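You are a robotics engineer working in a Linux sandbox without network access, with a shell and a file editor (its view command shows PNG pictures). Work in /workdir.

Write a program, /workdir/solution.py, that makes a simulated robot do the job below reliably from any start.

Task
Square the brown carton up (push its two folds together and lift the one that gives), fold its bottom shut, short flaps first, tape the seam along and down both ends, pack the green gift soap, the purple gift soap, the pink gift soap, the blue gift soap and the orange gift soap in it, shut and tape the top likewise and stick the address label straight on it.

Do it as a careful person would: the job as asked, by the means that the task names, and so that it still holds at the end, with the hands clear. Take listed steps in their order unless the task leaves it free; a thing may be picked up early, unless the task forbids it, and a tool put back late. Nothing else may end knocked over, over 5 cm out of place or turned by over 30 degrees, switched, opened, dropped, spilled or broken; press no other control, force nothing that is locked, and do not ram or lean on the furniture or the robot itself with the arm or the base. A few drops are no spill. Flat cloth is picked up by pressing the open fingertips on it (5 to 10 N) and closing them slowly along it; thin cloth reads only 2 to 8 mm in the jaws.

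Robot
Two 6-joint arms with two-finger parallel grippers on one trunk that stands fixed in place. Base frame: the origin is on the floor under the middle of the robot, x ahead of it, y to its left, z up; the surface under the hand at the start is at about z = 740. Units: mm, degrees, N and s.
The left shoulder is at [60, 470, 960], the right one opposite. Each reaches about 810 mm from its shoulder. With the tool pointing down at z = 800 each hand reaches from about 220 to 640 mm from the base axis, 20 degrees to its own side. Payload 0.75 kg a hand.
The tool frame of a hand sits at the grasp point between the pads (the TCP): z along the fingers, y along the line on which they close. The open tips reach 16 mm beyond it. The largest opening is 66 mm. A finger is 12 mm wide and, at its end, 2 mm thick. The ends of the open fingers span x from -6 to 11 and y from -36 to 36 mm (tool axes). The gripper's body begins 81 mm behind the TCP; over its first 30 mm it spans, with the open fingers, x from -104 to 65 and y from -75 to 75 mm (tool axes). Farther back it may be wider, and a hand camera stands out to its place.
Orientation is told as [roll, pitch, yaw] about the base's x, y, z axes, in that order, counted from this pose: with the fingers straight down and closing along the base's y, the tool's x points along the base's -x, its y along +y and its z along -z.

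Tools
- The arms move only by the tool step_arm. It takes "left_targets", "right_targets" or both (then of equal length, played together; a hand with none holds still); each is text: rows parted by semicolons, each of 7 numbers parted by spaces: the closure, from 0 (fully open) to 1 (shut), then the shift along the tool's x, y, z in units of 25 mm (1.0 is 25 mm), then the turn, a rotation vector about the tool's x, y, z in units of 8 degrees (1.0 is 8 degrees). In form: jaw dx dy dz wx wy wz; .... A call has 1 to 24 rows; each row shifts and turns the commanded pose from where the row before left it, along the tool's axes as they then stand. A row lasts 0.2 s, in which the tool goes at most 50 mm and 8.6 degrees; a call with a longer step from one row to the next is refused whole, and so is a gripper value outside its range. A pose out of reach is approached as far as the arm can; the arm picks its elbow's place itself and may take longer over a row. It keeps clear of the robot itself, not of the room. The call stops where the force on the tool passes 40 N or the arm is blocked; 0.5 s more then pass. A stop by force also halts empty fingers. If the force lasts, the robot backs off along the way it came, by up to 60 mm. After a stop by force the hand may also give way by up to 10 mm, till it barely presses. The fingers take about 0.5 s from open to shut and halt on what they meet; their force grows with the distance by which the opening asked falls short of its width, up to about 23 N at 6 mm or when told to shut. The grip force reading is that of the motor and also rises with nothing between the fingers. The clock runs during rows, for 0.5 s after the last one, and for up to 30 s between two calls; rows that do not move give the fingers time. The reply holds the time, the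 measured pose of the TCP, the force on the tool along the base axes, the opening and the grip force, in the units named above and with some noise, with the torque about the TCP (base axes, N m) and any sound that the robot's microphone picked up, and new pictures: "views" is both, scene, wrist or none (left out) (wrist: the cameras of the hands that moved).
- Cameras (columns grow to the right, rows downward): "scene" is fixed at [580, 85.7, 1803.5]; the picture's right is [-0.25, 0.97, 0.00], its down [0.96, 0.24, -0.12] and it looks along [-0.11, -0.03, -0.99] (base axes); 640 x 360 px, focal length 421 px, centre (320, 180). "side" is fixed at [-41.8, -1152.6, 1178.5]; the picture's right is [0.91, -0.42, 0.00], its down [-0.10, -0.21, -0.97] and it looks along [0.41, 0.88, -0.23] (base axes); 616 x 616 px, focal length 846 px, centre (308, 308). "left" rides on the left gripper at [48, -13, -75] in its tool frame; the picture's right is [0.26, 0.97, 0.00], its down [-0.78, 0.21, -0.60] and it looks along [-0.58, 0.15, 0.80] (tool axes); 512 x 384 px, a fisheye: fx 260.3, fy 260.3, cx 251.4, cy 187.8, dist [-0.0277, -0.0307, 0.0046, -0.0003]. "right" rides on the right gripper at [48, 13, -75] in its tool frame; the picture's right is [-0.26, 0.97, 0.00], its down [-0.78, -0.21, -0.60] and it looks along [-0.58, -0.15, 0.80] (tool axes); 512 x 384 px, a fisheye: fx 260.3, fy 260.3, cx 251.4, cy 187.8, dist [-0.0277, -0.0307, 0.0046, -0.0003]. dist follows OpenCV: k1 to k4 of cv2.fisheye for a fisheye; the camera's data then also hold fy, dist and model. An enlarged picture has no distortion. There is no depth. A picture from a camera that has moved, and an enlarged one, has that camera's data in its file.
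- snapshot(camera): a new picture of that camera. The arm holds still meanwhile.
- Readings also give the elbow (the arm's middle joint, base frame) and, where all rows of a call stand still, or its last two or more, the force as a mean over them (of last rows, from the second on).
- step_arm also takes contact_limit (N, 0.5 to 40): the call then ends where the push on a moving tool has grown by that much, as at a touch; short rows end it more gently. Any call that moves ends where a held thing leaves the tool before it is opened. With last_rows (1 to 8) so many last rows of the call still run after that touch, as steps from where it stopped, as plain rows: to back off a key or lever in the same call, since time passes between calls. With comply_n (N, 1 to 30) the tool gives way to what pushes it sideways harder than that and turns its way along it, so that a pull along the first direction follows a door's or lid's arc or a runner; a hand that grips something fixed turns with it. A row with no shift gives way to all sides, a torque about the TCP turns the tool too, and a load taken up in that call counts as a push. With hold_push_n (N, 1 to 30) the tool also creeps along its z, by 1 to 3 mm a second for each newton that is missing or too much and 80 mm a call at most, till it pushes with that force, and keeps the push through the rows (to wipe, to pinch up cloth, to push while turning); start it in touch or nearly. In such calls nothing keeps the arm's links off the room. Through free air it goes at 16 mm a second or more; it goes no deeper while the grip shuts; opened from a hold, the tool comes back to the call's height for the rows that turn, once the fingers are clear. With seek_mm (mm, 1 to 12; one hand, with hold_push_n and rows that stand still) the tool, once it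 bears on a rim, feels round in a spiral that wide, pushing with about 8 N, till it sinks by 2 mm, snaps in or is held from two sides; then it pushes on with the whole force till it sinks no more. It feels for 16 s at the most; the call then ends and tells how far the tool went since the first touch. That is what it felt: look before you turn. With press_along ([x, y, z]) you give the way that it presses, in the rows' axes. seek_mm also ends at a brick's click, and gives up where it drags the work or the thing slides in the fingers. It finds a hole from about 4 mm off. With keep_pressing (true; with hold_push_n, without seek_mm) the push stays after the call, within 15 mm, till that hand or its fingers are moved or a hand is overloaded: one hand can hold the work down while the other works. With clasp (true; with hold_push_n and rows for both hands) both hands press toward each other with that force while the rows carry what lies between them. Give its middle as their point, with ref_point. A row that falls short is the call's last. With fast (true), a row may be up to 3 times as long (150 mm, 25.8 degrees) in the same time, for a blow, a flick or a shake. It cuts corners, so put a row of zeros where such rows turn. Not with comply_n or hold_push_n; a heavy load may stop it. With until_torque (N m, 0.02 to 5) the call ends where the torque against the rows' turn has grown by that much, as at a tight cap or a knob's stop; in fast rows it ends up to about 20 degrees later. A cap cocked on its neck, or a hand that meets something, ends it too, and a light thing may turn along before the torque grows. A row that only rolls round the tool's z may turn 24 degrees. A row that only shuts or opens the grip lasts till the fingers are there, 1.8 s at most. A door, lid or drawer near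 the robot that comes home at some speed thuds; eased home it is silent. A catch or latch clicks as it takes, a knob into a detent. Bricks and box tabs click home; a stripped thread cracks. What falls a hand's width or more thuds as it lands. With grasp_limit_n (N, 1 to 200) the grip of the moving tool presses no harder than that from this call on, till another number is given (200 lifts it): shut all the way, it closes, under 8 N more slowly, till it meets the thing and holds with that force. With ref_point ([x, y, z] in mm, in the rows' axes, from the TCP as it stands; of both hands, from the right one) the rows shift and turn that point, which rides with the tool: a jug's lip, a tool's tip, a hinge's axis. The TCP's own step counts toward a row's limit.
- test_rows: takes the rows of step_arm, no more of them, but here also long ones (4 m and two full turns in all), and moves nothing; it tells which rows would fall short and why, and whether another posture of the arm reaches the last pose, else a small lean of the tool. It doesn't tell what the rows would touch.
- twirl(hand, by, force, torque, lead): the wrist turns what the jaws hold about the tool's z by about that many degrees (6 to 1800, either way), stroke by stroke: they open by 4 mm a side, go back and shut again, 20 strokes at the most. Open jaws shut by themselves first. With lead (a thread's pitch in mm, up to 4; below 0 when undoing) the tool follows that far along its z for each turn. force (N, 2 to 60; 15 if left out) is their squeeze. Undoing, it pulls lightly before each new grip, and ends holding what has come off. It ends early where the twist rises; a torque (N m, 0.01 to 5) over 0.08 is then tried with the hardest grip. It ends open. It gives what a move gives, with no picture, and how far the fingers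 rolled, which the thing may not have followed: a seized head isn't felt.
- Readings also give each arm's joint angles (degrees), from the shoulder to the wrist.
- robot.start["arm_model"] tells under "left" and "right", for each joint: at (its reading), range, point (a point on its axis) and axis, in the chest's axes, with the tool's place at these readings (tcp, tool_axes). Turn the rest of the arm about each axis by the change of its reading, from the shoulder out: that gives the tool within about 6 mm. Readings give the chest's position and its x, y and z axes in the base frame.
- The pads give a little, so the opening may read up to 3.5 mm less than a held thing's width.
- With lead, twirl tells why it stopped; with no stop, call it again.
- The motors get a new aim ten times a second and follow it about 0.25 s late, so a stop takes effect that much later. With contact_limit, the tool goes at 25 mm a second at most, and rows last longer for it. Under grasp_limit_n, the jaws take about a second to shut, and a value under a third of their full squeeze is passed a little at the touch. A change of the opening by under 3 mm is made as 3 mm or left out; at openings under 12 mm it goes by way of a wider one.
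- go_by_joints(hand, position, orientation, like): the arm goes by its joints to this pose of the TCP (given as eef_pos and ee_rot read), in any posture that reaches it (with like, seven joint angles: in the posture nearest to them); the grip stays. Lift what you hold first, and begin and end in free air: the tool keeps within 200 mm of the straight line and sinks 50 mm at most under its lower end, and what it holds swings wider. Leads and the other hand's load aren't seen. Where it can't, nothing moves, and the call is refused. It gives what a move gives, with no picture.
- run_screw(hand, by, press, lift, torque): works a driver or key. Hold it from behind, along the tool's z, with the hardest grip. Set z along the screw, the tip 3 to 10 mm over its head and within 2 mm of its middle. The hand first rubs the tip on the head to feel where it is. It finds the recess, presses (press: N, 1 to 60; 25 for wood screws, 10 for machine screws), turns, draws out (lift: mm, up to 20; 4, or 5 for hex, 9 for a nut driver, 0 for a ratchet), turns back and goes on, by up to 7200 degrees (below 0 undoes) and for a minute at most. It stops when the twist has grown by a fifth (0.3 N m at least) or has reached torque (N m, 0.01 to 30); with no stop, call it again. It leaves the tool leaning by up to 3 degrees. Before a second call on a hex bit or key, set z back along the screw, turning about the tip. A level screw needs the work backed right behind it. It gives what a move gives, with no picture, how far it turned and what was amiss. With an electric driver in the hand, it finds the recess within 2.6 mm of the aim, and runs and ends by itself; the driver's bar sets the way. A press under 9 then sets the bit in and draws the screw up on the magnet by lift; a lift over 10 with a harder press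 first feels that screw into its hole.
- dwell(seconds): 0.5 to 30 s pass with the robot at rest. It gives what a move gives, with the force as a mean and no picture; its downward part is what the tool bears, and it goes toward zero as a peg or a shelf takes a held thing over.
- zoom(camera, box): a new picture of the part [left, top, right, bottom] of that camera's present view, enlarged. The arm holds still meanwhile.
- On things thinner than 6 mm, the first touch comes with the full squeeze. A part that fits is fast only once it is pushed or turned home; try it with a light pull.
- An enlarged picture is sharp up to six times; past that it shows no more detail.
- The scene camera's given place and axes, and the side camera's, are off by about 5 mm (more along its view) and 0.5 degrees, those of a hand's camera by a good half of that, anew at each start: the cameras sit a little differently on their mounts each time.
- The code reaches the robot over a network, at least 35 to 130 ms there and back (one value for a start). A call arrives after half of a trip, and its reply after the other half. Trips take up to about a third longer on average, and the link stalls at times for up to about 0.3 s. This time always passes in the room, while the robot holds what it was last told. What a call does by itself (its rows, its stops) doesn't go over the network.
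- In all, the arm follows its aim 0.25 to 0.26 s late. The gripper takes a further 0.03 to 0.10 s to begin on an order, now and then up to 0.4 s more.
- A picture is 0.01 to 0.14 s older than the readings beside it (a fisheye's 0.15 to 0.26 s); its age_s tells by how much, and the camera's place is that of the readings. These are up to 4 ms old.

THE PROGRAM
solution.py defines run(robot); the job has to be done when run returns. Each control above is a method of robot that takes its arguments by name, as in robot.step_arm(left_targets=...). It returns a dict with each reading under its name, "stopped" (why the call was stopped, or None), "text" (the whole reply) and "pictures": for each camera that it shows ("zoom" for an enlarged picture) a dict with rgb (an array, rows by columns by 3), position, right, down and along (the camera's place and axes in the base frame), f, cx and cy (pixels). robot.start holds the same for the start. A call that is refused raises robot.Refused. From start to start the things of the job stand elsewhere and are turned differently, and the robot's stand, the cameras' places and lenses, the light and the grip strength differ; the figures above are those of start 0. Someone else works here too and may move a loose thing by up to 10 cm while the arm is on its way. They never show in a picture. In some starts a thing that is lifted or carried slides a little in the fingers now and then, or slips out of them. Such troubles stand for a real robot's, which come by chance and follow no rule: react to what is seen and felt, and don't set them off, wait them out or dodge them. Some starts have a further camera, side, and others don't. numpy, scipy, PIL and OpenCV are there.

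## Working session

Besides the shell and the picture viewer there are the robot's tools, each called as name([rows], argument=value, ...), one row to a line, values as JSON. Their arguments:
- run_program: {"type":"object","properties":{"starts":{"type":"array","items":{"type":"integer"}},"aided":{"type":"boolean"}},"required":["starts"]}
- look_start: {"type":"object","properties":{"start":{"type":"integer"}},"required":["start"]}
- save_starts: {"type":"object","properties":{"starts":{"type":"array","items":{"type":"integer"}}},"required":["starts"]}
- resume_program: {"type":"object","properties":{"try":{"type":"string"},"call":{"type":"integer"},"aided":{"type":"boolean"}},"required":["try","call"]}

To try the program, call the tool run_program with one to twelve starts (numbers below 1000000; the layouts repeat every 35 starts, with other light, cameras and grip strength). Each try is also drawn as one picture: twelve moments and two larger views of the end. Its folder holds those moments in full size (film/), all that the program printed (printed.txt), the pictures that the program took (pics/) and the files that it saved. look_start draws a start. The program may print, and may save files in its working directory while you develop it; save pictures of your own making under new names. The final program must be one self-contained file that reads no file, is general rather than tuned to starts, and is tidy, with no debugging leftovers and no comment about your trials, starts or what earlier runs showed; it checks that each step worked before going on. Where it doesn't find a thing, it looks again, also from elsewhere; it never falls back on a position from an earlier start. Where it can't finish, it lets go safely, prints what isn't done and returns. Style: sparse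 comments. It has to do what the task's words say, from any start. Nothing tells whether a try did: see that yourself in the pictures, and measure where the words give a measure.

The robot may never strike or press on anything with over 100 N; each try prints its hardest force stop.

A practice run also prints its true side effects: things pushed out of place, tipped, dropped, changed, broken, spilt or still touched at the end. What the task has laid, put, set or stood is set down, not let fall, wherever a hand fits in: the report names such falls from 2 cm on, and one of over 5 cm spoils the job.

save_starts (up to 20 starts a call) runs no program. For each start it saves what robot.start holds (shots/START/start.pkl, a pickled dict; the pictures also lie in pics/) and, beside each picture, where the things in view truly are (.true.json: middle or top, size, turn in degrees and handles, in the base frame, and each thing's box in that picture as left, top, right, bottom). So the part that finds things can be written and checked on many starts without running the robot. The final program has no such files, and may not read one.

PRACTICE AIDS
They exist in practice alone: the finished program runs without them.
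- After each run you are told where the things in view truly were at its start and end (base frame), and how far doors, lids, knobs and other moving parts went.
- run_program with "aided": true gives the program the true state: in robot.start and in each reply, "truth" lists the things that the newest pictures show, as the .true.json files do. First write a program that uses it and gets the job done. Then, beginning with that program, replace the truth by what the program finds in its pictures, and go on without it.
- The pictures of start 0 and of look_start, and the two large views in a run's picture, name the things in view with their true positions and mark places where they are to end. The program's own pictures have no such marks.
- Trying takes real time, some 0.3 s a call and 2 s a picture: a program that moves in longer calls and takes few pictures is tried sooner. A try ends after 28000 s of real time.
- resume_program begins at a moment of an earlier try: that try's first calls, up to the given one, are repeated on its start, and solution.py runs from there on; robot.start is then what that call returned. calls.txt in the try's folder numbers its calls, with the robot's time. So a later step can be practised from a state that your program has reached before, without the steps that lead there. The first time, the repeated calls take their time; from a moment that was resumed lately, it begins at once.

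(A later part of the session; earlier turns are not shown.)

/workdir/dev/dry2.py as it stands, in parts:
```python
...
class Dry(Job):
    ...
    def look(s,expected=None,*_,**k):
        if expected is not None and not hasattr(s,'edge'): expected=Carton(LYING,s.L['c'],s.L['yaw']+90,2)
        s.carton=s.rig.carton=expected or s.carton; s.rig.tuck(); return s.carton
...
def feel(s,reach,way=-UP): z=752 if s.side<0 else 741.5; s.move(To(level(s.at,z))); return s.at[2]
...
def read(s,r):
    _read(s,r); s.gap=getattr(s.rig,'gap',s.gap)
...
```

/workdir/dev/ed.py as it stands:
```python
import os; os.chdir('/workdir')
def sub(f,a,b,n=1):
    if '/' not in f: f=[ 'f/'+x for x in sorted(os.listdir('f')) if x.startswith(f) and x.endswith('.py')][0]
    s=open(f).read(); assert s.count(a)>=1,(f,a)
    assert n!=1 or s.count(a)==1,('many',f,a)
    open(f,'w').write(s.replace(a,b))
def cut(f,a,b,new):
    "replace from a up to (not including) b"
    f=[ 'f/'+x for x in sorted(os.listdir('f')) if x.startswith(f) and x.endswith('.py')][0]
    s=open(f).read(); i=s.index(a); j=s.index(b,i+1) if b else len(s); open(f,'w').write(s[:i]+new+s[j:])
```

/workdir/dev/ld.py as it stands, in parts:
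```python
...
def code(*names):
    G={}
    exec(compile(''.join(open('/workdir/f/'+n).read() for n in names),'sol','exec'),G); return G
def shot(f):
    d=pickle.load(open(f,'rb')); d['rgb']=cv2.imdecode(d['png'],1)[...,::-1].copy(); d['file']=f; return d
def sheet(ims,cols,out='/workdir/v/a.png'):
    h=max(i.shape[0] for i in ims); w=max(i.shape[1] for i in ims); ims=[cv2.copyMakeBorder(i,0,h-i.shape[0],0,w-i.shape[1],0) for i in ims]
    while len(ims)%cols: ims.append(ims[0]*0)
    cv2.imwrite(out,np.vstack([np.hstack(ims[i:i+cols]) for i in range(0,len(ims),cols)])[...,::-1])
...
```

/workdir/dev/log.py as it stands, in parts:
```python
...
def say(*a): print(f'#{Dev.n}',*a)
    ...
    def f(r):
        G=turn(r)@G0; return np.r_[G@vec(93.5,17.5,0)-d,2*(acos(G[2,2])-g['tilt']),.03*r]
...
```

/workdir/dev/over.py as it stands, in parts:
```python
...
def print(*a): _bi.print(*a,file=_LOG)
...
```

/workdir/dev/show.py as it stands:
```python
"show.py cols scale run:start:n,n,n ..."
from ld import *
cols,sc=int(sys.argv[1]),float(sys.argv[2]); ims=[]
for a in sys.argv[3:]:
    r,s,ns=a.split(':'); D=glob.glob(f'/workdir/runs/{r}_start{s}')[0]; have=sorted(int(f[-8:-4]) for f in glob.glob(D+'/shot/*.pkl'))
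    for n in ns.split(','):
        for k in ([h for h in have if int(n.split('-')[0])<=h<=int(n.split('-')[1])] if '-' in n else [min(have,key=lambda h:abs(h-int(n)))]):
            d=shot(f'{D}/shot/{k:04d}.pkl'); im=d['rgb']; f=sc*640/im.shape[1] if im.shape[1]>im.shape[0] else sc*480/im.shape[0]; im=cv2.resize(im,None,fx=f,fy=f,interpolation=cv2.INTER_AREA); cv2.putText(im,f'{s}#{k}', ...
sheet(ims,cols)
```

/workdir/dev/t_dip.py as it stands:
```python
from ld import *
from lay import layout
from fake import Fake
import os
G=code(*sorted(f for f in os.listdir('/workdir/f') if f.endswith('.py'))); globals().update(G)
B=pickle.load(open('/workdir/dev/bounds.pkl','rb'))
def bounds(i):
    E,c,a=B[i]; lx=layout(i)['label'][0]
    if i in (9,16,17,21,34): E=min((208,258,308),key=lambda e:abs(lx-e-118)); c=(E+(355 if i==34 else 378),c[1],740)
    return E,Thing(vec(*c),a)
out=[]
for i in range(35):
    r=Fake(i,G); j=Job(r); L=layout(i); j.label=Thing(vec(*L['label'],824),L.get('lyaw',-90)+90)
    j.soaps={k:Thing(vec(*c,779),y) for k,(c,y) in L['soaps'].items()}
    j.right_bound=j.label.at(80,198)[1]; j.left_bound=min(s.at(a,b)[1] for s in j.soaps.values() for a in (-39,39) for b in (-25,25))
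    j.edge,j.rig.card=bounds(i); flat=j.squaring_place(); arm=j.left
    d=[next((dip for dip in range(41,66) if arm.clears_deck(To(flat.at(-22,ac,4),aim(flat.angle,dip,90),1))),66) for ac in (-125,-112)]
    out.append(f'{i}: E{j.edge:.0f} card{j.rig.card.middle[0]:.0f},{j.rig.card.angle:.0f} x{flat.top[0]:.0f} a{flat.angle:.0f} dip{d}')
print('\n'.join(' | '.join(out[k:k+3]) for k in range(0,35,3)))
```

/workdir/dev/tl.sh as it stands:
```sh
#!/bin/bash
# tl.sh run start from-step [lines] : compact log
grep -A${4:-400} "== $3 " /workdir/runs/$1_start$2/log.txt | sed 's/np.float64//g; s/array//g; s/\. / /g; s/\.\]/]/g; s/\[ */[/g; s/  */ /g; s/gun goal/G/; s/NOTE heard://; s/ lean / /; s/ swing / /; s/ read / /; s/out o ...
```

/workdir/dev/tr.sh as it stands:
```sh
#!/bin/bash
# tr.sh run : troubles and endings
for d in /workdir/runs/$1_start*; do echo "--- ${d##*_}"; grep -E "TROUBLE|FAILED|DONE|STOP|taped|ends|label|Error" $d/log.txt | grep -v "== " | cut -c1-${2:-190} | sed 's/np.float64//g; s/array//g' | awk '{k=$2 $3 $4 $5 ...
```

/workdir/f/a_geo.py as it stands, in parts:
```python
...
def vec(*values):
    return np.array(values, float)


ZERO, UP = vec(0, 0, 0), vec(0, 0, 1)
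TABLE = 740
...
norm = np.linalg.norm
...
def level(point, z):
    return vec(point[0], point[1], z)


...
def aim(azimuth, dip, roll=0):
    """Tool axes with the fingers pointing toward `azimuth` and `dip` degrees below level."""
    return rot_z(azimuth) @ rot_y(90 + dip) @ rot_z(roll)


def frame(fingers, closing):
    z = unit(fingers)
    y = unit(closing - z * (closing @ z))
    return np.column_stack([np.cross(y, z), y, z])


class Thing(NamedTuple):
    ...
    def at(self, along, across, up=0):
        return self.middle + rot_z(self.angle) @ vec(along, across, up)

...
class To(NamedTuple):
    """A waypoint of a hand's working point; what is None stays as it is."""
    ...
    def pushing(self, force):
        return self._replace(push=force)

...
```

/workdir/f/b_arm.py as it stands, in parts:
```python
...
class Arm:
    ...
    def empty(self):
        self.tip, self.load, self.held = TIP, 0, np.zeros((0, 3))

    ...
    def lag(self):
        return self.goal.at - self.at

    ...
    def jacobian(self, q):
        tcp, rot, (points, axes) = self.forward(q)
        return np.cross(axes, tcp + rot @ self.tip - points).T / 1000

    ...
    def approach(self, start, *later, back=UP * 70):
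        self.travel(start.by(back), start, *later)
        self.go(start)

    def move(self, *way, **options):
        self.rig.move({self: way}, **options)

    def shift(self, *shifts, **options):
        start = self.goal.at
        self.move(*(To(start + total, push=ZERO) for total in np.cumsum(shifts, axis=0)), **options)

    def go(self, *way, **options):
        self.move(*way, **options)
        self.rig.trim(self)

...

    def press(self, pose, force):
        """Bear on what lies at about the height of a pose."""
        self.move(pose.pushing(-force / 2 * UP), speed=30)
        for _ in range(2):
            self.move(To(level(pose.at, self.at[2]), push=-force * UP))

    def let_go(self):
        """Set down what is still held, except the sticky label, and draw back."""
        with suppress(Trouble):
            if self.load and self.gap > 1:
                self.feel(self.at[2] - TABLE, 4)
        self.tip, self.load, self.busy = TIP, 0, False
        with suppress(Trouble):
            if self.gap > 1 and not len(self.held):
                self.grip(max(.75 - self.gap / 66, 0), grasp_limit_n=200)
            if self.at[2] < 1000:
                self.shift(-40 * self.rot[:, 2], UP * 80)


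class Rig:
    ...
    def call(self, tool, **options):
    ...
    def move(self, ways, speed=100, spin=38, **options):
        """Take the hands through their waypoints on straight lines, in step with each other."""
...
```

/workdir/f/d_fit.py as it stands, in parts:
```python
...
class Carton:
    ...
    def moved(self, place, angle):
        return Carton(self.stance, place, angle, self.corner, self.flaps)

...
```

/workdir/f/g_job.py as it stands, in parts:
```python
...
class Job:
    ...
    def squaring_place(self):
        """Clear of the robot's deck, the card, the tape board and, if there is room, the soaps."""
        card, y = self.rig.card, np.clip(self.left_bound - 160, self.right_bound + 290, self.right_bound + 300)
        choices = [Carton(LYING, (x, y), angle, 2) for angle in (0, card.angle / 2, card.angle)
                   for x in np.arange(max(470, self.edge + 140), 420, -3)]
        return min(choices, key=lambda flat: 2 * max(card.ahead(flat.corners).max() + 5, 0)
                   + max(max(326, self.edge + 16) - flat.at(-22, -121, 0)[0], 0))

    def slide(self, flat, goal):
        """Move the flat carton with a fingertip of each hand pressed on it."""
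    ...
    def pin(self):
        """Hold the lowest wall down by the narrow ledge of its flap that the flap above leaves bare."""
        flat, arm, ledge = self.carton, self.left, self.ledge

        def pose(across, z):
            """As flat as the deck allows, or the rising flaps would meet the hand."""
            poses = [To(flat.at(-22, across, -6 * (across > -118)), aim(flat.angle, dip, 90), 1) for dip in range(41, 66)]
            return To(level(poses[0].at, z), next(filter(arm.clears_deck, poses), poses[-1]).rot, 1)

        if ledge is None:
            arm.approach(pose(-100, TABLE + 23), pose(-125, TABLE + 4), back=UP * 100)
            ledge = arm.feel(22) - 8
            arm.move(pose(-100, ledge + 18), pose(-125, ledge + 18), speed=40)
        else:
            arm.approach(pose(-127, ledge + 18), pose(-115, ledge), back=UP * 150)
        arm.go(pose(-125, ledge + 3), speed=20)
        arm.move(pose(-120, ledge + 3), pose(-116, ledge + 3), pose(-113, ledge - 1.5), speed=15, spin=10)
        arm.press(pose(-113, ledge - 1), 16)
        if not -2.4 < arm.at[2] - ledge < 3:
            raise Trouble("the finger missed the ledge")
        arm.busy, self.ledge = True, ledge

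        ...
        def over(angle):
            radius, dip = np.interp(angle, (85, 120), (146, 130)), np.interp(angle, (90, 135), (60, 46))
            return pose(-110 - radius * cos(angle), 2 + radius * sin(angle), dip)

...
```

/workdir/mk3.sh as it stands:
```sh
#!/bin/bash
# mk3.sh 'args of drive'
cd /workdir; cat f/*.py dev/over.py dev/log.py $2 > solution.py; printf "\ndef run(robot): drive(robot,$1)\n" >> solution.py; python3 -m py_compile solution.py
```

```bash
cd /workdir && dev/tr.sh 120 200 | sed 's/the force on the tool passed its limit//; s/(the readings are from after the stop); the commanded pose is now the me//'; grep -h FORCE runs/120_start*/log.txt | sed 's/\. / /g; s/  */ /g' | awk '{k=$(NF-2) $(NF-1) $NF $3; if($4>m[k]){m[k]=$4; l[k]=$0}; n[k]++} END{for(k in m) print n[k], l[k]}' | sort -k5 -n -r | head -14
```

```text
--- start41
#42 label (([ 20., -56.]), (-1.5))
#50 TROUBLE one of the soaps was not found ['survey:1163', 'find_soaps:1190', 'find:630'] l[ 231.  675. 1121.] gap66.0 r[ 347. -551. 1337.] gap66.0
#95 label (([ 20., -56.]), (-1.7))
#148 TROUBLE the finger missed the ledge ['square:1209', 'g:1871', 'pin:1258'] l[351.  -4. 743.] gap0.0 r[ 255. -702. 1164.] gap0.0
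#218 TROUBLE the carton is not square ['square:1213'] l[  96.  767. 1210.] gap0.0 r[ 297. -625. 1151.] gap65.7
#250 TROUBLE the finger missed the ledge ['square:1209', 'g:1871', 'pin:1258'] l[352.   2. 744.] gap0.0 r[ 254. -698. 1157.] gap0.0
#510 ends {1, -1}
#522 taped 1.00
#635 TROUBLE the purple soap is not under the hand ['<lambda>:1112', 'pack:1576', 'take_soap:1603'] l[577. 382. 839.] gap65.7 r[ 299. -662. 1174.] gap36.3
#722 TROUBLE something is in the left hand's way ['<lambda>:1112', 'pack:1576', 'take_soap:1606', 'lower:414'] l[656. 223. 782.] gap65.7 r[ 299. -662. 1175.] gap52.4
#940 ends {1, -1}
#952 taped 1.00
#953 label (([-0., -0.]), (-1.5))
#988 label (([-1.,  3.]), (-3.8))
#989 label (([-1.,  3.]), (-3.8))
#1007 label (([0., 0.]), (0.2))
#1007 DONE t1801 real2124
--- start42
#43 label (([-10.,  79.]), (0.1))
#312 ends {1, -1}
#324 taped 1.00
#701 TROUBLE the roller has missed the carton ['tape:1381', 'run_tape:1919', 'run_tape:1443', 'stroke:1952'] l[ 331.  616. 1208.] gap0.0 r[ 407. -221.  923.] gap36.5
#734 TROUBLE the gun's handle is not in the jaws ['tape:1380', 'g:1871', 'take_gun:1417'] l[317.  47. 842.] gap65.8 r[ 433. -215.  773.] gap30.4
#873 ends {1, -1}
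#886 taped 1.00
#887 label (([1., 1.]), (0.0))
#921 label (([-7.,  4.]), (-0.6))
#922 label (([-7.,  4.]), (-0.6))
#941 label (([0., 0.]), (-0.1))
#941 DONE t1651 real2193
--- start61
#43 label (([-24.,  86.]), (1.2))
#302 ends {1, -1}
#315 taped 1.00
#670 ends {1, -1}
#683 taped 1.00
#684 label (([-0., -0.]), (1.1))
#717 label (([-6.,  3.]), (1.0))
#718 label (([-6.,  3.]), (1.0))
#737 label (([1., 1.]), (0.3))
#737 DONE t1280 real1617
--- start67
#43 label (([-70.,  15.]), (-1.1))
#302 ends {1, -1}
#314 taped 1.00
#489 STOP stopped in row 6 (left hand): the held thing left the tool; the commanded pose i
#489 TROUBLE stopped in row 6 (left hand): the held thing left the tool; the commanded pose is now the measured one ['<lambda>:1112', 'pack:1578', 'move:1843', 'move:395'] l[385. 423. 912.] gap13.9 r[
#568 STOP stopped in row 2 (left hand):  at 40 N (th
#568 TROUBLE stopped in row 2 (left hand):  at 40 N a ['fold_top:1656', 'follow:1864', 'fo
#590 STOP stopped in row 2 (left hand):  at 40 N (th
#590 TROUBLE stopped in row 2 (left hand):  at 40 N a ['fold_top:1649', 'hold_short_flaps:
#641 FAILED Trouble('stopped in row 2 (left hand):  at 40 N asured one') ['attempt:1122', 
--- start68
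#43 label (([ 27., 111.]), (0.2))
#322 STOP stopped in row 4 (right hand):  at 40 N (t
#332 TROUBLE stopped in row 4 (right hand):  at 40 N  ['tape:1381', 'run_tape:1919', 'run_
#387 FAILED IndexError('list index out of range') ['attempt:1122', 'told:1895', 'tape:1381', 'run_tape:1919', 'run_tape:1431']
3 #567 FORCE l 38 [-8 -2 37.] [ 54 26 104 96 22 -114.] ['fold_top', 'follow', 'follow']
8 #664 FORCE l 34 [-9 10 31.] [ 38 30 98 56 35 -95.] ['tape', 'run_tape', 'run_tape']
2 #250 FORCE l 33 [-8 15 28.] [ 74 52 81 -61 50 27.] ['square', 'pin', 'press']
4 #589 FORCE l 32 [-20 25 2.] [ 76 24 104 -58 28 86.] ['hold_short_flaps', 'follow', 'follow']
11 #660 FORCE r 31 [ -7 28 -10.] [ 97 49 60 -79 73 37.] ['stroke', 'stroke', 'land']
5 #882 FORCE r 29 [ 27 -2 -10.] [ -4 55 57 65 78 -53.] ['land', 'go', 'trim']
2 #500 FORCE r 29 [-5 27 -7.] [ 94 42 64 -73 84 30.] ['stroke', 'stroke', 'roll']
2 #113 FORCE r 29 [-12 -22 14.] [56 39 78 44 25 34.] ['square', 'lift_fold_', 'lift_fold']
2 #297 FORCE r 28 [-7 26 -7.] [ 98 44 59 -85 73 29.] ['stroke', 'land', 'roll']
1 #597 FORCE l 28 [-4 6 26.] [ 69 21 116 -72 24 100.] ['tape', 'hold_shut']
3 #590 FORCE r 4 [4 3 0.] [ 39 23 92 8 48 -13.] ['hold_short_flaps', 'follow', 'follow']
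1 #489 FORCE l 2 [-2 0 -1.] [ 8 -7 130 -1 42 8.] ['pack']
1 #322 FORCE r 2 [ 0 -1 -1.] [ 95 44 56 -72 68 47.] ['run_tape', 'run_tape', 'shift']
```

View /workdir/runs/120_start61/film.png

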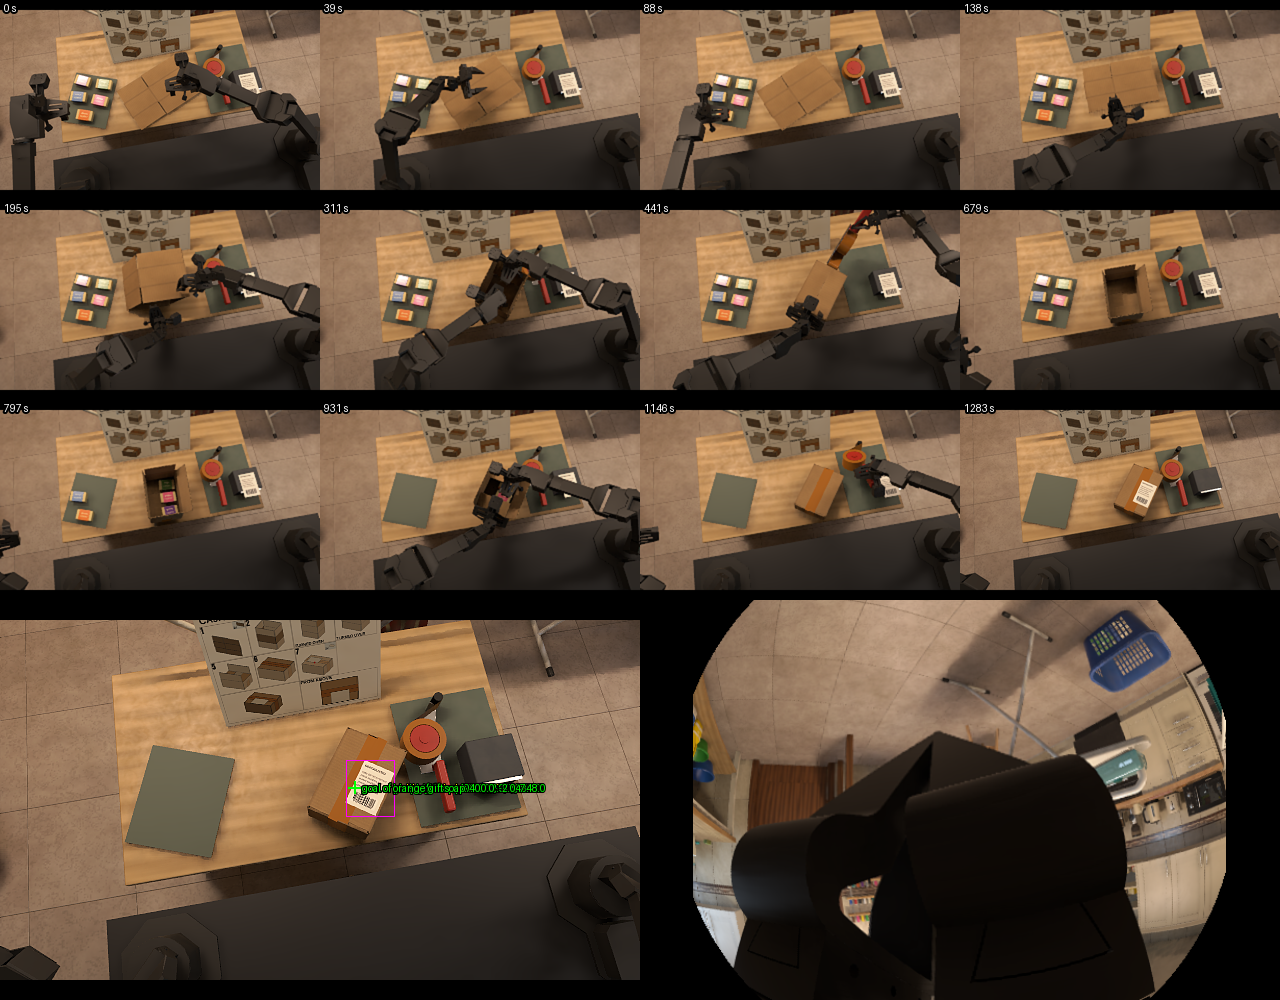

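```bash
cd /workdir; mkdir -p bak/120; cp f/*.py bak/120/; dev/tl.sh 120 67 14 30 | grep -v FORCE | cut -c1-150 | head -16; dev/tl.sh 120 41 1 60 | grep -E "look|felt|TROUBLE|lift" | sed -E 's/felt (left|right) .* ([^ ]+ [^ ]+)$/felt \1 \2/' | cut -c1-140 | head -30; grep -E "felt" runs/120_start41/log.txt | awk '{print $1,$3,$NF}' | tr '\n' ';'
```

```text
#546 == 14 move it back t1009 real1133
#552 gap 2.5 N 25.7 lag [-0.5 0.3 0.3]
#556 followed 3 l at [110 -39 36] lag [-4 3 -0] push [2 -2 -1]
#561 look standi [364 -75 55 91 -2 -1 26 -29] moved [-2 -3 2] true-est [1.1 4.6 -1 ] 1 w88 b[90 ? ? 90] t[0 1 -28 -4]
#561 == 15 fold the top t1040 real1168
#568 STOP stopped in row 2 (left hand): the force on the tool passed its limit at 40 N (th
#568 TROUBLE stopped in row 2 (left hand): the force on the tool passed its limit at 40 N (the readings are from after the stop); the commanded pose i
#570 w88 b[90 ? 90 90] t[-2 1 -27 19]
#575 look standi [370 -70 52 91 -4 0 2 -31] moved [5 5 -3] true-est [-0.6 3.3 -1 ] 2 w88 b[? ? 90 90] t[-2 1 -27 4]
#590 STOP stopped in row 2 (left hand): the force on the tool passed its limit at 40 N (th
#590 TROUBLE stopped in row 2 (left hand): the force on the tool passed its limit at 40 N (the readings are from after the stop); the commanded pose i
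#592 w88 b[90 90 ? ?] t[2 2 -27 4]
#600 look standi [382 -78 50 90 -2 3 1 -31] moved [12 -8 -2] true-est [-1.1 4 -1 ] 1 w88 b[90 ? ? ?] t[1 2 -27 4]
#612 STOP stopped in row 2 (left hand): the force on the tool passed its limit at 40 N (th
#612 TROUBLE stopped in row 2 (left hand): the force on the tool passed its limit at 40 N (the readings are from after the stop); the commanded pose i
#614 w88 b[90 90 ? ?] t[2 2 -27 4]
#123 look lying [471 14 1 2 0 0 0 0] moved [1 -5 1] true-est [7.7 -0.7 -1.1] w2 b[-0 0 0 0] t[? 0 ? ?]
#140 felt left 14.8/11 14.8/14
#148 TROUBLE the finger missed the ledge ['square:1209', 'g:1871', 'pin:1258'] l[351 -4 743] gap0.0 r[255 -702 1164] gap0.0
#154 look lying [474 15 0 1 1 2 1 -3] moved [3 0 -1] true-est [7.3 -1.1 -0.4] w2 b[-0 0 -0 0] t[? 0 ? ?]
#170 felt left 14.9/10 14.8/13
#178 look lying [476 14 -1 1 1 2 1 -3] moved [2 0 0] true-est [7.5 -0.8 -0.4] w2 b[-0 0 -0 0] t[? ? 0 ?]
#197 felt right 1.3/8 1.1/13
#215 lift dip44 13/6.5 11/3.7/-6,-1 13/3.7/-7,-3 13/3.7/-7,-2 12/3.7/-8,-4 12/3.7/-8,-3 14/3.7/-6,-2 12/3.7/-7,-1 13/3.7/-7,-3 11/3.7/-7,-3 
#218 look lying [479 21 -2 2 1 2 1 -3] moved [3 6 -1] true-est [7.4 -1.3 -0.7] w2 b[-0 0 0 0] t[? 0 ? ?]
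#218 TROUBLE the carton is not square ['square:1213'] l[96 767 1210] gap0.0 r[297 -625 1151] gap65.7
#222 look lying [479 21 -2 2 3 3 3 -2] moved [0 0 0] w? b[? ? ? ?] t[? ? ? ?]
#238 look lying [473 21 0 2 0 0 0 0] moved [3 1 0] true-est [7.5 -1.2 -1.1] w2 b[-0 0 0 0] t[? 0 ? ?]
#250 TROUBLE the finger missed the ledge ['square:1209', 'g:1871', 'pin:1258'] l[352 2 744] gap0.0 r[254 -698 1157] gap0.0
#256 look lying [476 21 -1 1 1 2 2 -4] moved [4 0 -1] true-est [7.5 -1.3 0.1] w2 b[-0 0 -0 0] t[? 0 ? ?]
#272 look lying [471 20 0 2 0 0 0 0] moved [1 1 0] true-est [7.9 -0.9 -1.1] w2 b[-0 0 0 0] t[? 0 ? ?]
#285 look lying [471 23 -1 2 0 0 0 0] moved [0 2 -1] true-est [7.8 -1.1 -1.1] w2 b[-0 0 -0 0] t[? ? 0 ?]
#303 felt right 1.7/5 1.3/9
#317 FORCE r 28 [-12 -20 15] [48 34 87 55 32 8] ['square', 'lift_fold_', 'lift_fold']
#321 lift dip45 15/6.6 16/6.3/-1,-1 16/6.3/-1,-2 17/6.3/-1,-0 16/6.3/-3,-1 16/6.3/-2,-1 16/6.3/-5,-1 15/6.3/-5,-4 16/6.3/-3,-3 15/6.3/-5,-4 
#324 look lying [471 23 -1 91 0 0 0 0] moved [0 1 0] true-est [5.9 -0.5 0 ] w90 b[2 0 0 -1] t[? ? ? 0]
#342 look on its [397 -110 46 90 1 -1 -4 4] moved [-5 -5 -1] true-est [7.8 0.1 -1 ] -0 w89 b[1 0 0 -0] t[? ? ? 0]
#378 look on its [396 -112 45 87 86 84 -7 3] moved [-1 -2 -2] true-est [7.8 1.2 -1 ] -2 w87 b[97 96 -1 -2] t[-0 ? ? ?]
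#410 look on its [396 -113 45 87 85 85 48 57] moved [0 -1 0] true-est [7 1.7 -1 ] -2 w87 b[92 90 52 52] t[? ? 2 ?]
#140 left 14.8/14;#170 left 14.8/13;#197 right 1.1/13;#303 right 1.3/9;
```

```bash
cd /workdir/dev && python3 t_dip.py | tr '|' '\n' | grep -v "dip\[4[0-3]" ; python3 show.py 2 1 119:67:$(grep -A1 "end pin" ../runs/119_start67/log.txt | tail -1 | cut -d' ' -f1 | tr -d '#') 115:64:$(grep -A1 "end pin" ../runs/115_start64/log.txt | tail -1 | cut -d' ' -f1 | tr -d '#') 120:67:561,569
```

```text
27: E208 card572,0 x446 a0 dip[46, 42] 
 29: E208 card564,9 x422 a9 dip[64, 49]
 32: E208 card562,-8 x449 a-8 dip[45, 42]
```

View /workdir/v/a.png

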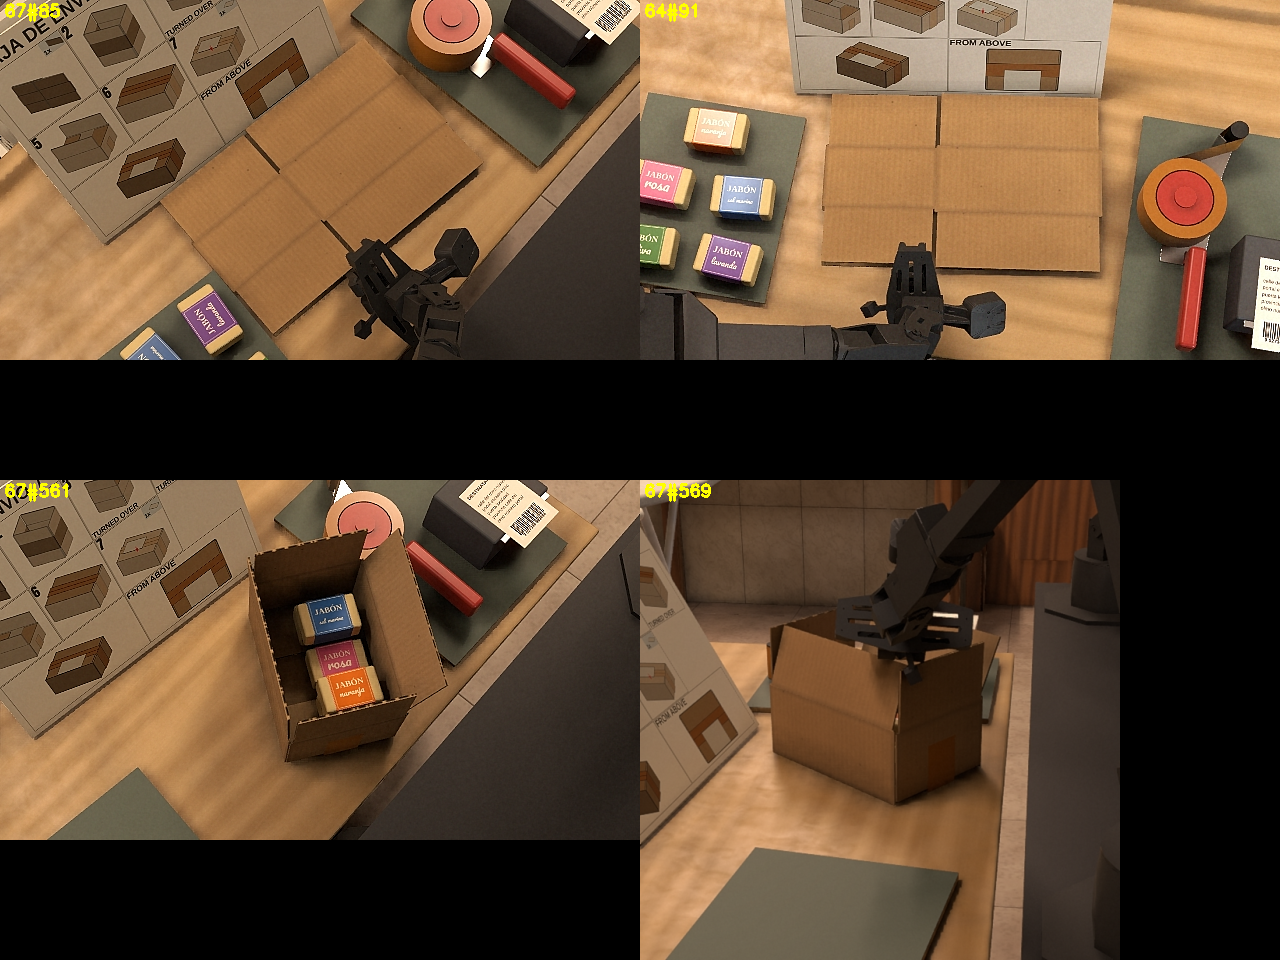

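```bash
cd /workdir && cat > dev/x6.py <<'EOF'
TRIES=1
def xpin(self,yaw,roll,dip,drag):
    flat, arm, ledge = self.carton, self.left, self.ledge
    def pose(across, z): return To(level(flat.at(-22, across, 0), z), aim(flat.angle+yaw, dip, 90+roll), 1)
    arm.approach(pose(-100, TABLE + 23), pose(-125, TABLE + 4), back=UP * 100)
    ledge = arm.feel(22) - 8
    arm.move(pose(-100, ledge + 18), pose(-125, ledge + 18), speed=40)
    arm.go(pose(-125, ledge + 3), speed=20)
    T=[]; f=lambda: T.append('%.1f,%.1f'%((arm.at-flat.top)@flat.n,arm.at[2]-ledge))
    arm.move(pose(-120, ledge + 3), pose(-116, ledge + 3), speed=15, spin=10); f()
    arm.move(pose(-113, ledge - 1.5), speed=15, spin=10); f()
    arm.press(pose(-113+drag, ledge - 1), 16); f()
    arm.busy=True; flat=self.look(); f(); self.rig.call('zoom',camera='left',box=[206,170,296,240])
    r=self.right; r.tip = vec(0, -33, 16)
    def rp(along, up, dip=60): return To(flat.at(along, -91, up), frame(aim(flat.angle + 88, dip)[:, 2], UP), 0)
    r.approach(rp(-271, 18), back=UP * 120)
    if not hasattr(self,'hh'): self.hh=r.feel(26) - TABLE + 1.5
    r.go(rp(-271, self.hh + 4), rp(-271, self.hh), speed=15); r.move(rp(-255, self.hh), To(push=3 * flat.u), speed=15); f()
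    r.move(rp(-255,14),speed=40); f(); lag=r.lag.round()
    r.move(rp(-257,self.hh+2),rp(-275,self.hh+3).pushing(ZERO),rp(-275,100),speed=40); r.empty()
    say('PIN',(yaw,roll,dip,drag),'%.1f'%(ledge-740),*T,'F%.0f'%arm.force[2],'lag',lag)
    arm.shift(UP * 5 - flat.n * 14, UP * 90 - flat.n * 20); arm.busy=False
def square(self):
    for v in [(0,0,44,0),(0,0,41,0),(-12,5,41,0),(12,-5,41,0),(-12,-5,41,0),(12,5,41,0),(0,0,41,3)]*2:
        self.look()
        for _ in range(3):
            flat, goal = self.carton, self.squaring_place(); goal=goal.moved(goal.top+vec(10,0,0),goal.angle)
            if max(norm(flat.at(u, 0, 0) - goal.at(u, 0, 0)) for u in (-260, 110)) < 18: break
            self.slide(flat, goal); self.look(goal)
        xpin(self,*v)
Job.square=square
EOF
./mk3.sh "resume=('120',1),last=1" dev/x6.py; grep -h "== 1 " runs/120_start41/log.txt; cd dev; python3 -c "
from ld import *
G=code('a_geo.py'); globals().update(G); print(aim(0,41,95).round(2))"
```

```text
#106 == 1 square the carton t183 real157
[[ 0.1  0.7  0.8]
 [ 1.  -0.1  0. ]
 [ 0.1  0.8 -0.7]]
```

resume_program(try="120_start41", call=106, aided=true)

```text
start 41: the program ran to its end; ended at 389 s after 139 calls; force stops 0; side effects: none; picture: runs/121_start41/film.png
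truly, at the start (base frame, mm): brown carton middle [459.0, 7.0, 742.0], turned -76.0 degrees; green gift soap middle [695.0, 394.0, 764.0], turned -171.0 degrees; brown carton inside top [420.0, -3.0, 818.0], turned -76.0 degrees; purple gift soap middle [585.0, 383.0, 764.0], turned -178.0 degrees; pink gift soap middle [704.0, 310.0, 764.0], turned -176.0 degrees; blue gift soap middle [594.0, 298.0, 764.0], turned -169.0 degrees; orange gift soap middle [658.0, 219.0, 764.0], turned -172.0 degrees; address label middle [417.0, -476.0, 824.0], turned -91.0 degrees; brown carton left bottom flap middle [373.0, 21.0, 748.0], turned to 0.0 degrees (shut 90.0, open 0.0); brown carton front bottom flap middle [377.0, -14.0, 742.0], turned to 0.0 degrees (shut 90.0, open 0.0); brown carton left wall middle [450.0, 41.0, 748.0], turned to 2.0 degrees (shut 90.0, open 0.0); brown carton back bottom flap middle [414.0, -159.0, 751.0], turned to 0.0 degrees (shut 90.0, open 0.0); brown carton back wall middle [496.0, -138.0, 751.0], turned to 178.0 degrees (shut 90.0, open 0.0); brown carton right bottom flap middle [427.0, -192.0, 744.0], turned to -0.0 degrees (shut 90.0, open 0.0); brown carton left top flap middle [527.0, 61.0, 748.0], turned to 0.0 degrees (shut 90.0, open 0.0); brown carton front top flap middle [540.0, 28.0, 742.0], turned to 0.0 degrees (shut 90.0, open 0.0)
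truly, at the end (base frame, mm): brown carton middle [490.0, 23.0, 742.0], turned -92.0 degrees; green gift soap middle [695.0, 394.0, 764.0], turned -171.0 degrees; brown carton inside top [450.0, 25.0, 819.0], turned -92.0 degrees; purple gift soap middle [585.0, 383.0, 764.0], turned -178.0 degrees; pink gift soap middle [704.0, 310.0, 764.0], turned -176.0 degrees; blue gift soap middle [594.0, 298.0, 764.0], turned -169.0 degrees; orange gift soap middle [658.0, 219.0, 764.0], turned -172.0 degrees; address label middle [417.0, -476.0, 824.0], turned -91.0 degrees; brown carton front bottom flap middle [406.0, 26.0, 742.0], turned to -0.0 degrees (shut 90.0, open 0.0); brown carton left bottom flap middle [411.0, 61.0, 748.0], turned to 0.4 degrees (shut 90.0, open 0.0); brown carton back bottom flap middle [401.0, -123.0, 751.0], turned to -0.1 degrees (shut 90.0, open 0.0); brown carton left wall middle [491.0, 58.0, 748.0], turned to 2.0 degrees (shut 90.0, open 0.0); brown carton right bottom flap middle [403.0, -159.0, 745.0], turned to 0.5 degrees (shut 90.0, open 0.0); brown carton back wall middle [484.0, -127.0, 751.0], turned to 178.0 degrees (shut 90.0, open 0.0); brown carton right wall middle [483.0, -162.0, 744.0], turned to 2.0 degrees (shut 90.0, open 0.0); brown carton left top flap middle [571.0, 55.0, 748.0], turned to 0.0 degrees (shut 90.0, open 0.0)
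truly, parts that move: brown carton left bottom flap turns from 90 (shut) to 0 (open) degrees: 0 at the start, 0 to 0.4 on the way, 0.4 at the end; brown carton front bottom flap turns from 90 (shut) to 0 (open) degrees: 0 at the start, 0 to 0 on the way, -0 at the end; brown carton left wall turns from 90 (shut) to 0 (open) degrees: 2 at the start, 2 to 6.2 on the way, 2 at the end; brown carton back bottom flap turns from 90 (shut) to 0 (open) degrees: 0 at the start, -0.1 to 0 on the way, -0.1 at the end; brown carton back wall turns from 90 (shut) to 0 (open) degrees: 178 at the start, 173.8 to 178 on the way, 178 at the end; brown carton right bottom flap turns from 90 (shut) to 0 (open) degrees: -0 at the start, -0 to 0.6 on the way, 0.5 at the end; brown carton left top flap turns from 90 (shut) to 0 (open) degrees: 0 at the start, 0 to 0 on the way, 0 at the end; brown carton front top flap turns from 90 (shut) to 0 (open) degrees: 0 at the start, 0 to 0.1 on the way, 0.1 at the end
```

```bash
cd /workdir && grep -E "PIN|FAILED" runs/121_start41/log.txt | cut -c1-200; cd dev; python3 - <<'EOF'
from ld import *
ims=[]
for f in sorted(glob.glob('/workdir/runs/121_start41/shot/*.pkl')):
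    d=shot(f)
    if d['camera']=='left': ims.append(cv2.resize(d['rgb'],(360,280)))
sheet(ims[:8],4)
EOF
```

```text
#175 PIN (0, 0, 44, 0) 6.5 -115.8,1.7 -112.7,0.5 -116.2,-0.1 -115.4,-0.1 -115.5,-0.2 -115.5,-0.2 F17 lag [-0. -0.  2.]
#214 PIN (0, 0, 41, 0) 6.7 -116.4,2.4 -113.6,0.3 -120.6,-3.2 -122.1,-3.2 -122.1,-2.8 -122.1,-2.8 F2 lag [ 4. -7. -3.]
#243 FAILED Trouble('the left hand felt nothing') ['attempt:1122', 'told:1895', 'square:1983', 'xpin:1959', 'feel:1853']
```

View /workdir/v/a.png

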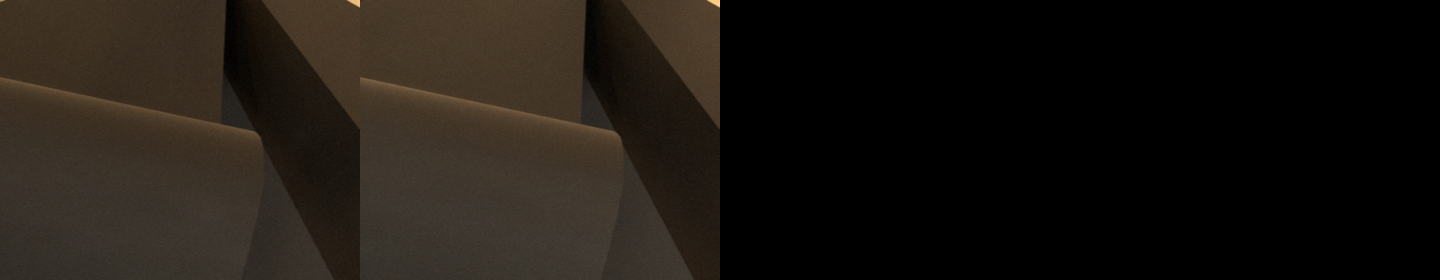

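```bash
cd /workdir && grep -E "NOTE|felt left" runs/121_start41/log.txt | cut -c1-200 | head -12; grep -E "short by" runs/120_start*/log.txt | cut -c1-200 | head
```

```text
#141 felt left 22.9/4 21.9/5 19.8/5 19.7/5 17.5/6 15.4/7 14.9/8 14.9/7 14.8/8 14.8/10 14.9/10 14.9/11 14.5/13
#194 felt left 24.1/4 19.9/6 18.4/6 16.8/6 15.5/6 15.1/7 15.2/7 14.8/9 15.0/11 14.7/12
#239 felt left 44.2/4 42.1/6 41.8/5 40.1/5 37.5/6 35.7/6 34.9/5 33.4/6 32.6/6 29.5/6 28.5/6 26.3/5 26.0/5 24.5/6 22.3/6 20.3/6
```

```bash
cd /workdir && python3 - <<'EOF'
import sys; sys.path.insert(0,'/workdir/dev')
from ed import *
sub('dev/over.py',"any(w in ln for w in ('short by','heard'))","tool not in ('zoom','snapshot') and ln.strip() and not ln.startswith(('time_s','left_','right_','chest ','stopped in'))")
sub('dev/x6.py',"    arm.press(pose(-113+drag, ledge - 1), 16); f()\n","""    F=-16*UP+drag*flat.n
    arm.move(To(push=F/4),To()); f(); arm.move(To(push=F/2),To()); f(); arm.move(To(push=F),To()); f(); T.append(str(np.round(arm.force)))
""")
sub('dev/x6.py',"; self.rig.call('zoom',camera='left',box=[206,170,296,240])","")
sub('dev/x6.py',"[(0,0,44,0),(0,0,41,0),(-12,5,41,0),(12,-5,41,0),(-12,-5,41,0),(12,5,41,0),(0,0,41,3)]*2","[(0,0,45,0),(0,0,45,3),(0,0,45,6),(0,0,47,3)]*2+[(0,0,41,3)]")
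EOF
./mk3.sh "resume=('120',1),last=1" dev/x6.py
```

```text
Traceback (most recent call last):
  File "<stdin>", line 3, in <module>
  File "/workdir/dev/ed.py", line 4, in sub
    s=open(f).read(); assert s.count(a)>=1,(f,a)
                             ^^^^^^^^^^^^^
AssertionError: ('dev/over.py', "any(w in ln for w in ('short by','heard'))")
```

resume_program(try="120_start41", call=106, aided=true)

```text
start 41: the program ran to its end; ended at 1251 s after 640 calls; force stops 0; side effects: none; picture: runs/122_start41/film.png
truly, at the start (base frame, mm): brown carton middle [459.0, 7.0, 742.0], turned -76.0 degrees; green gift soap middle [695.0, 394.0, 764.0], turned -171.0 degrees; brown carton inside top [420.0, -3.0, 818.0], turned -76.0 degrees; purple gift soap middle [585.0, 383.0, 764.0], turned -178.0 degrees; pink gift soap middle [704.0, 310.0, 764.0], turned -176.0 degrees; blue gift soap middle [594.0, 298.0, 764.0], turned -169.0 degrees; orange gift soap middle [658.0, 219.0, 764.0], turned -172.0 degrees; address label middle [417.0, -476.0, 824.0], turned -91.0 degrees; brown carton left bottom flap middle [373.0, 21.0, 748.0], turned to 0.0 degrees (shut 90.0, open 0.0); brown carton front bottom flap middle [377.0, -14.0, 742.0], turned to 0.0 degrees (shut 90.0, open 0.0); brown carton left wall middle [450.0, 41.0, 748.0], turned to 2.0 degrees (shut 90.0, open 0.0); brown carton back bottom flap middle [414.0, -159.0, 751.0], turned to 0.0 degrees (shut 90.0, open 0.0); brown carton back wall middle [496.0, -138.0, 751.0], turned to 178.0 degrees (shut 90.0, open 0.0); brown carton right bottom flap middle [427.0, -192.0, 744.0], turned to -0.0 degrees (shut 90.0, open 0.0); brown carton left top flap middle [527.0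, 61.0, 748.0], turned to 0.0 degrees (shut 90.0, open 0.0); brown carton front top flap middle [540.0, 28.0, 742.0], turned to 0.0 degrees (shut 90.0, open 0.0)
truly, at the end (base frame, mm): green gift soap middle [695.0, 394.0, 764.0], turned -171.0 degrees; brown carton inside top [452.0, 23.0, 819.0], turned -91.0 degrees; purple gift soap middle [585.0, 383.0, 764.0], turned -178.0 degrees; pink gift soap middle [704.0, 310.0, 764.0], turned -176.0 degrees; blue gift soap middle [594.0, 298.0, 764.0], turned -169.0 degrees; orange gift soap middle [658.0, 219.0, 764.0], turned -172.0 degrees; address label middle [417.0, -476.0, 824.0], turned -91.0 degrees; brown carton front bottom flap middle [408.0, 23.0, 742.0], turned to -0.0 degrees (shut 90.0, open 0.0); brown carton left bottom flap middle [412.0, 58.0, 748.0], turned to 0.0 degrees (shut 90.0, open 0.0); brown carton right bottom flap middle [409.0, -162.0, 745.0], turned to 0.7 degrees (shut 90.0, open 0.0); brown carton back bottom flap middle [405.0, -127.0, 751.0], turned to -0.4 degrees (shut 90.0, open 0.0); brown carton right wall middle [489.0, -163.0, 744.0], turned to 2.0 degrees (shut 90.0, open 0.0); brown carton back wall middle [489.0, -128.0, 751.0], turned to 178.0 degrees (shut 90.0, open 0.0); brown carton left wall middle [492.0, 57.0, 748.0], turned to 2.0 degrees (shut 90.0, open 0.0); red tape gun middle [509.0, -352.0, 778.0], turned -1.0 degrees; brown carton back top flap middle [573.0, -129.0, 751.0], turned to 0.0 degrees (shut 90.0, open 0.0)
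truly, parts that move: brown carton left bottom flap turns from 90 (shut) to 0 (open) degrees: 0 at the start, -0.5 to 0.5 on the way, 0 at the end; brown carton front bottom flap turns from 90 (shut) to 0 (open) degrees: 0 at the start, -0.2 to 0 on the way, -0 at the end; brown carton left wall turns from 90 (shut) to 0 (open) degrees: 2 at the start, 2 to 7.3 on the way, 2 at the end; brown carton back bottom flap turns from 90 (shut) to 0 (open) degrees: 0 at the start, -0.4 to 0.4 on the way, -0.4 at the end; brown carton back wall turns from 90 (shut) to 0 (open) degrees: 178 at the start, 172.7 to 178 on the way, 178 at the end; brown carton right bottom flap turns from 90 (shut) to 0 (open) degrees: -0 at the start, -0 to 0.9 on the way, 0.7 at the end; brown carton left top flap turns from 90 (shut) to 0 (open) degrees: 0 at the start, 0 to 0.1 on the way, 0.1 at the end; brown carton front top flap turns from 90 (shut) to 0 (open) degrees: 0 at the start, 0 to 0.2 on the way, 0.2 at the end
```

```bash
cd /workdir && grep -E "PIN|FAILED" runs/122_start41/log.txt | cut -c1-200; grep NOTE runs/122_start41/log.txt | cut -d' ' -f3- | sed 's/[0-9.]\+/N/g' | sort | uniq -c | sort -rn | head
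```

```text
#173 PIN (0, 0, 44, 0) 6.8 -116.6,2.1 -114.4,0.2 -117.6,-0.4 -115.1,-0.4 -115.3,-0.3 -115.3,-0.3 F11 lag [ 0. -0.  3.]
#213 PIN (0, 0, 41, 0) 6.8 -114.8,3.7 -111.6,0.4 -119.3,-3.5 -122.1,-3.5 -122.1,-3.5 -122.1,-3.5 F26 lag [ 6. -8. -1.]
#251 PIN (-12, 5, 41, 0) 6.8 -115.7,3.3 -112.9,0.2 -116.8,-0.7 -120.8,-0.7 -122.9,-3.5 -122.9,-3.5 F13 lag [ 2. -7. -0.]
#305 PIN (12, -5, 41, 0) 7.2 -116.7,4.3 -113.8,0.4 -120.9,-3.4 -122.1,-3.4 -122.1,-3.4 -122.1,-3.4 F25 lag [ 1. -6. -1.]
#345 PIN (-12, -5, 41, 0) 6.7 -116.9,3.5 -113.0,0.5 -116.9,0.4 -119.6,0.4 -119.6,0.4 -121.7,-2.4 F5 lag [ 3. -5. -2.]
#397 PIN (12, 5, 41, 0) 7.1 -113.9,4.3 -110.8,0.3 -119.9,-3.7 -123.8,-3.7 -123.8,-3.7 -123.8,-3.7 F26 lag [ 4. -7.  1.]
#455 PIN (0, 0, 41, 3) 6.8 -117.4,2.2 -113.8,-0.0 -114.5,-0.2 -115.3,-0.2 -115.6,-0.3 -115.5,-0.4 F6 lag [ 3. -1.  2.]
#498 PIN (0, 0, 44, 0) 6.6 -115.9,2.2 -113.4,0.2 -116.6,-0.1 -114.7,-0.1 -114.7,-0.1 -114.8,-0.1 F10 lag [-1. -1. -0.]
#535 PIN (0, 0, 41, 0) 6.8 -116.8,1.2 -114.7,0.1 -119.1,-0.4 -119.2,-0.4 -119.4,-0.5 -119.5,-0.5 F16 lag [ 2. -0.  2.]
#575 PIN (-12, 5, 41, 0) 6.9 -115.9,3.2 -113.0,0.2 -116.1,-1.0 -120.0,-1.0 -119.8,-0.9 -119.8,-0.9 F18 lag [ 1. -1.  2.]
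#615 PIN (12, -5, 41, 0) 7.0 -116.6,2.8 -113.3,0.5 -120.8,-3.1 -122.2,-3.1 -122.2,-3.2 -122.2,-3.2 F26 lag [ 4. -5. -1.]
#667 PIN (-12, -5, 41, 0) 6.9 -116.1,1.9 -113.0,0.6 -116.4,0.3 -119.2,0.3 -119.6,-0.1 -119.8,0.0 F10 lag [-2. -1.  1.]
#706 PIN (12, 5, 41, 0) 7.0 -116.5,3.4 -114.4,0.0 -116.9,-0.5 -116.5,-0.5 -116.6,-0.6 -116.6,-0.6 F11 lag [ 0. -0.  1.]
#745 PIN (0, 0, 41, 3) 7.0 -116.4,3.2 -114.0,-0.0 -114.9,-0.4 -115.9,-0.4 -115.8,-0.4 -115.8,-0.4 F4 lag [ 1. -1.  2.]
```

```bash
cd /workdir && grep -n "short by" dev/over.py | cut -c1-200; python3 - <<'EOF' && ./mk3.sh "resume=('120',1),last=1" dev/x6.py && echo ok
import sys; sys.path.insert(0,'/workdir/dev')
from ed import *
import re
s=open('dev/over.py').read(); s2=re.sub(r"if tool!='test_rows' and any\(.*?\)\): print","if tool not in ('zoom','snapshot','test_rows') and ln.strip() and not ln.startswith(('time_s','left_','right_','chest ','stopped in')): print",s); assert s2!=s; open('dev/over.py','w').write(s2)
cut('b','    def press(self','    def let_go','''    def press(self, force):
        """Bear on what the hand touches, with every joint's friction taken up the way that it pushes."""
        self.row = self.row._replace(wanted=self.q, slack=np.clip(self.jacobian(self.q).T @ force / .3, -1, 1))
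        self.move(To(push=force), To())

''')
sub('g','arm.press(pose(-113, ledge - 1), 16)','arm.press(2 * flat.n - 13 * UP)')
sub('dev/x6.py',"    arm.press(pose(-113+drag, ledge - 1), 16); f()\n","""    arm.press(-13*UP+drag*flat.n); f(); T.append(str(np.round(arm.force)))
""")
sub('dev/x6.py',"; self.rig.call('zoom',camera='left',box=[206,170,296,240])","")
sub('dev/x6.py',"[(0,0,44,0),(0,0,41,0),(-12,5,41,0),(12,-5,41,0),(-12,-5,41,0),(12,5,41,0),(0,0,41,3)]*2","[(0,0,44,0),(0,0,44,3),(0,0,41,0),(0,0,41,3)]*2")
EOF
grep -n "\.press(" f/*.py
```

```text
21:                    if tool!='test_rows' and any(w in ln for w in('short by','heard')): print(f'#{Dev.n} NOTE',ln[:150])
ok
f/g_job.py:163:        arm.press(2 * flat.n - 13 * UP)
```

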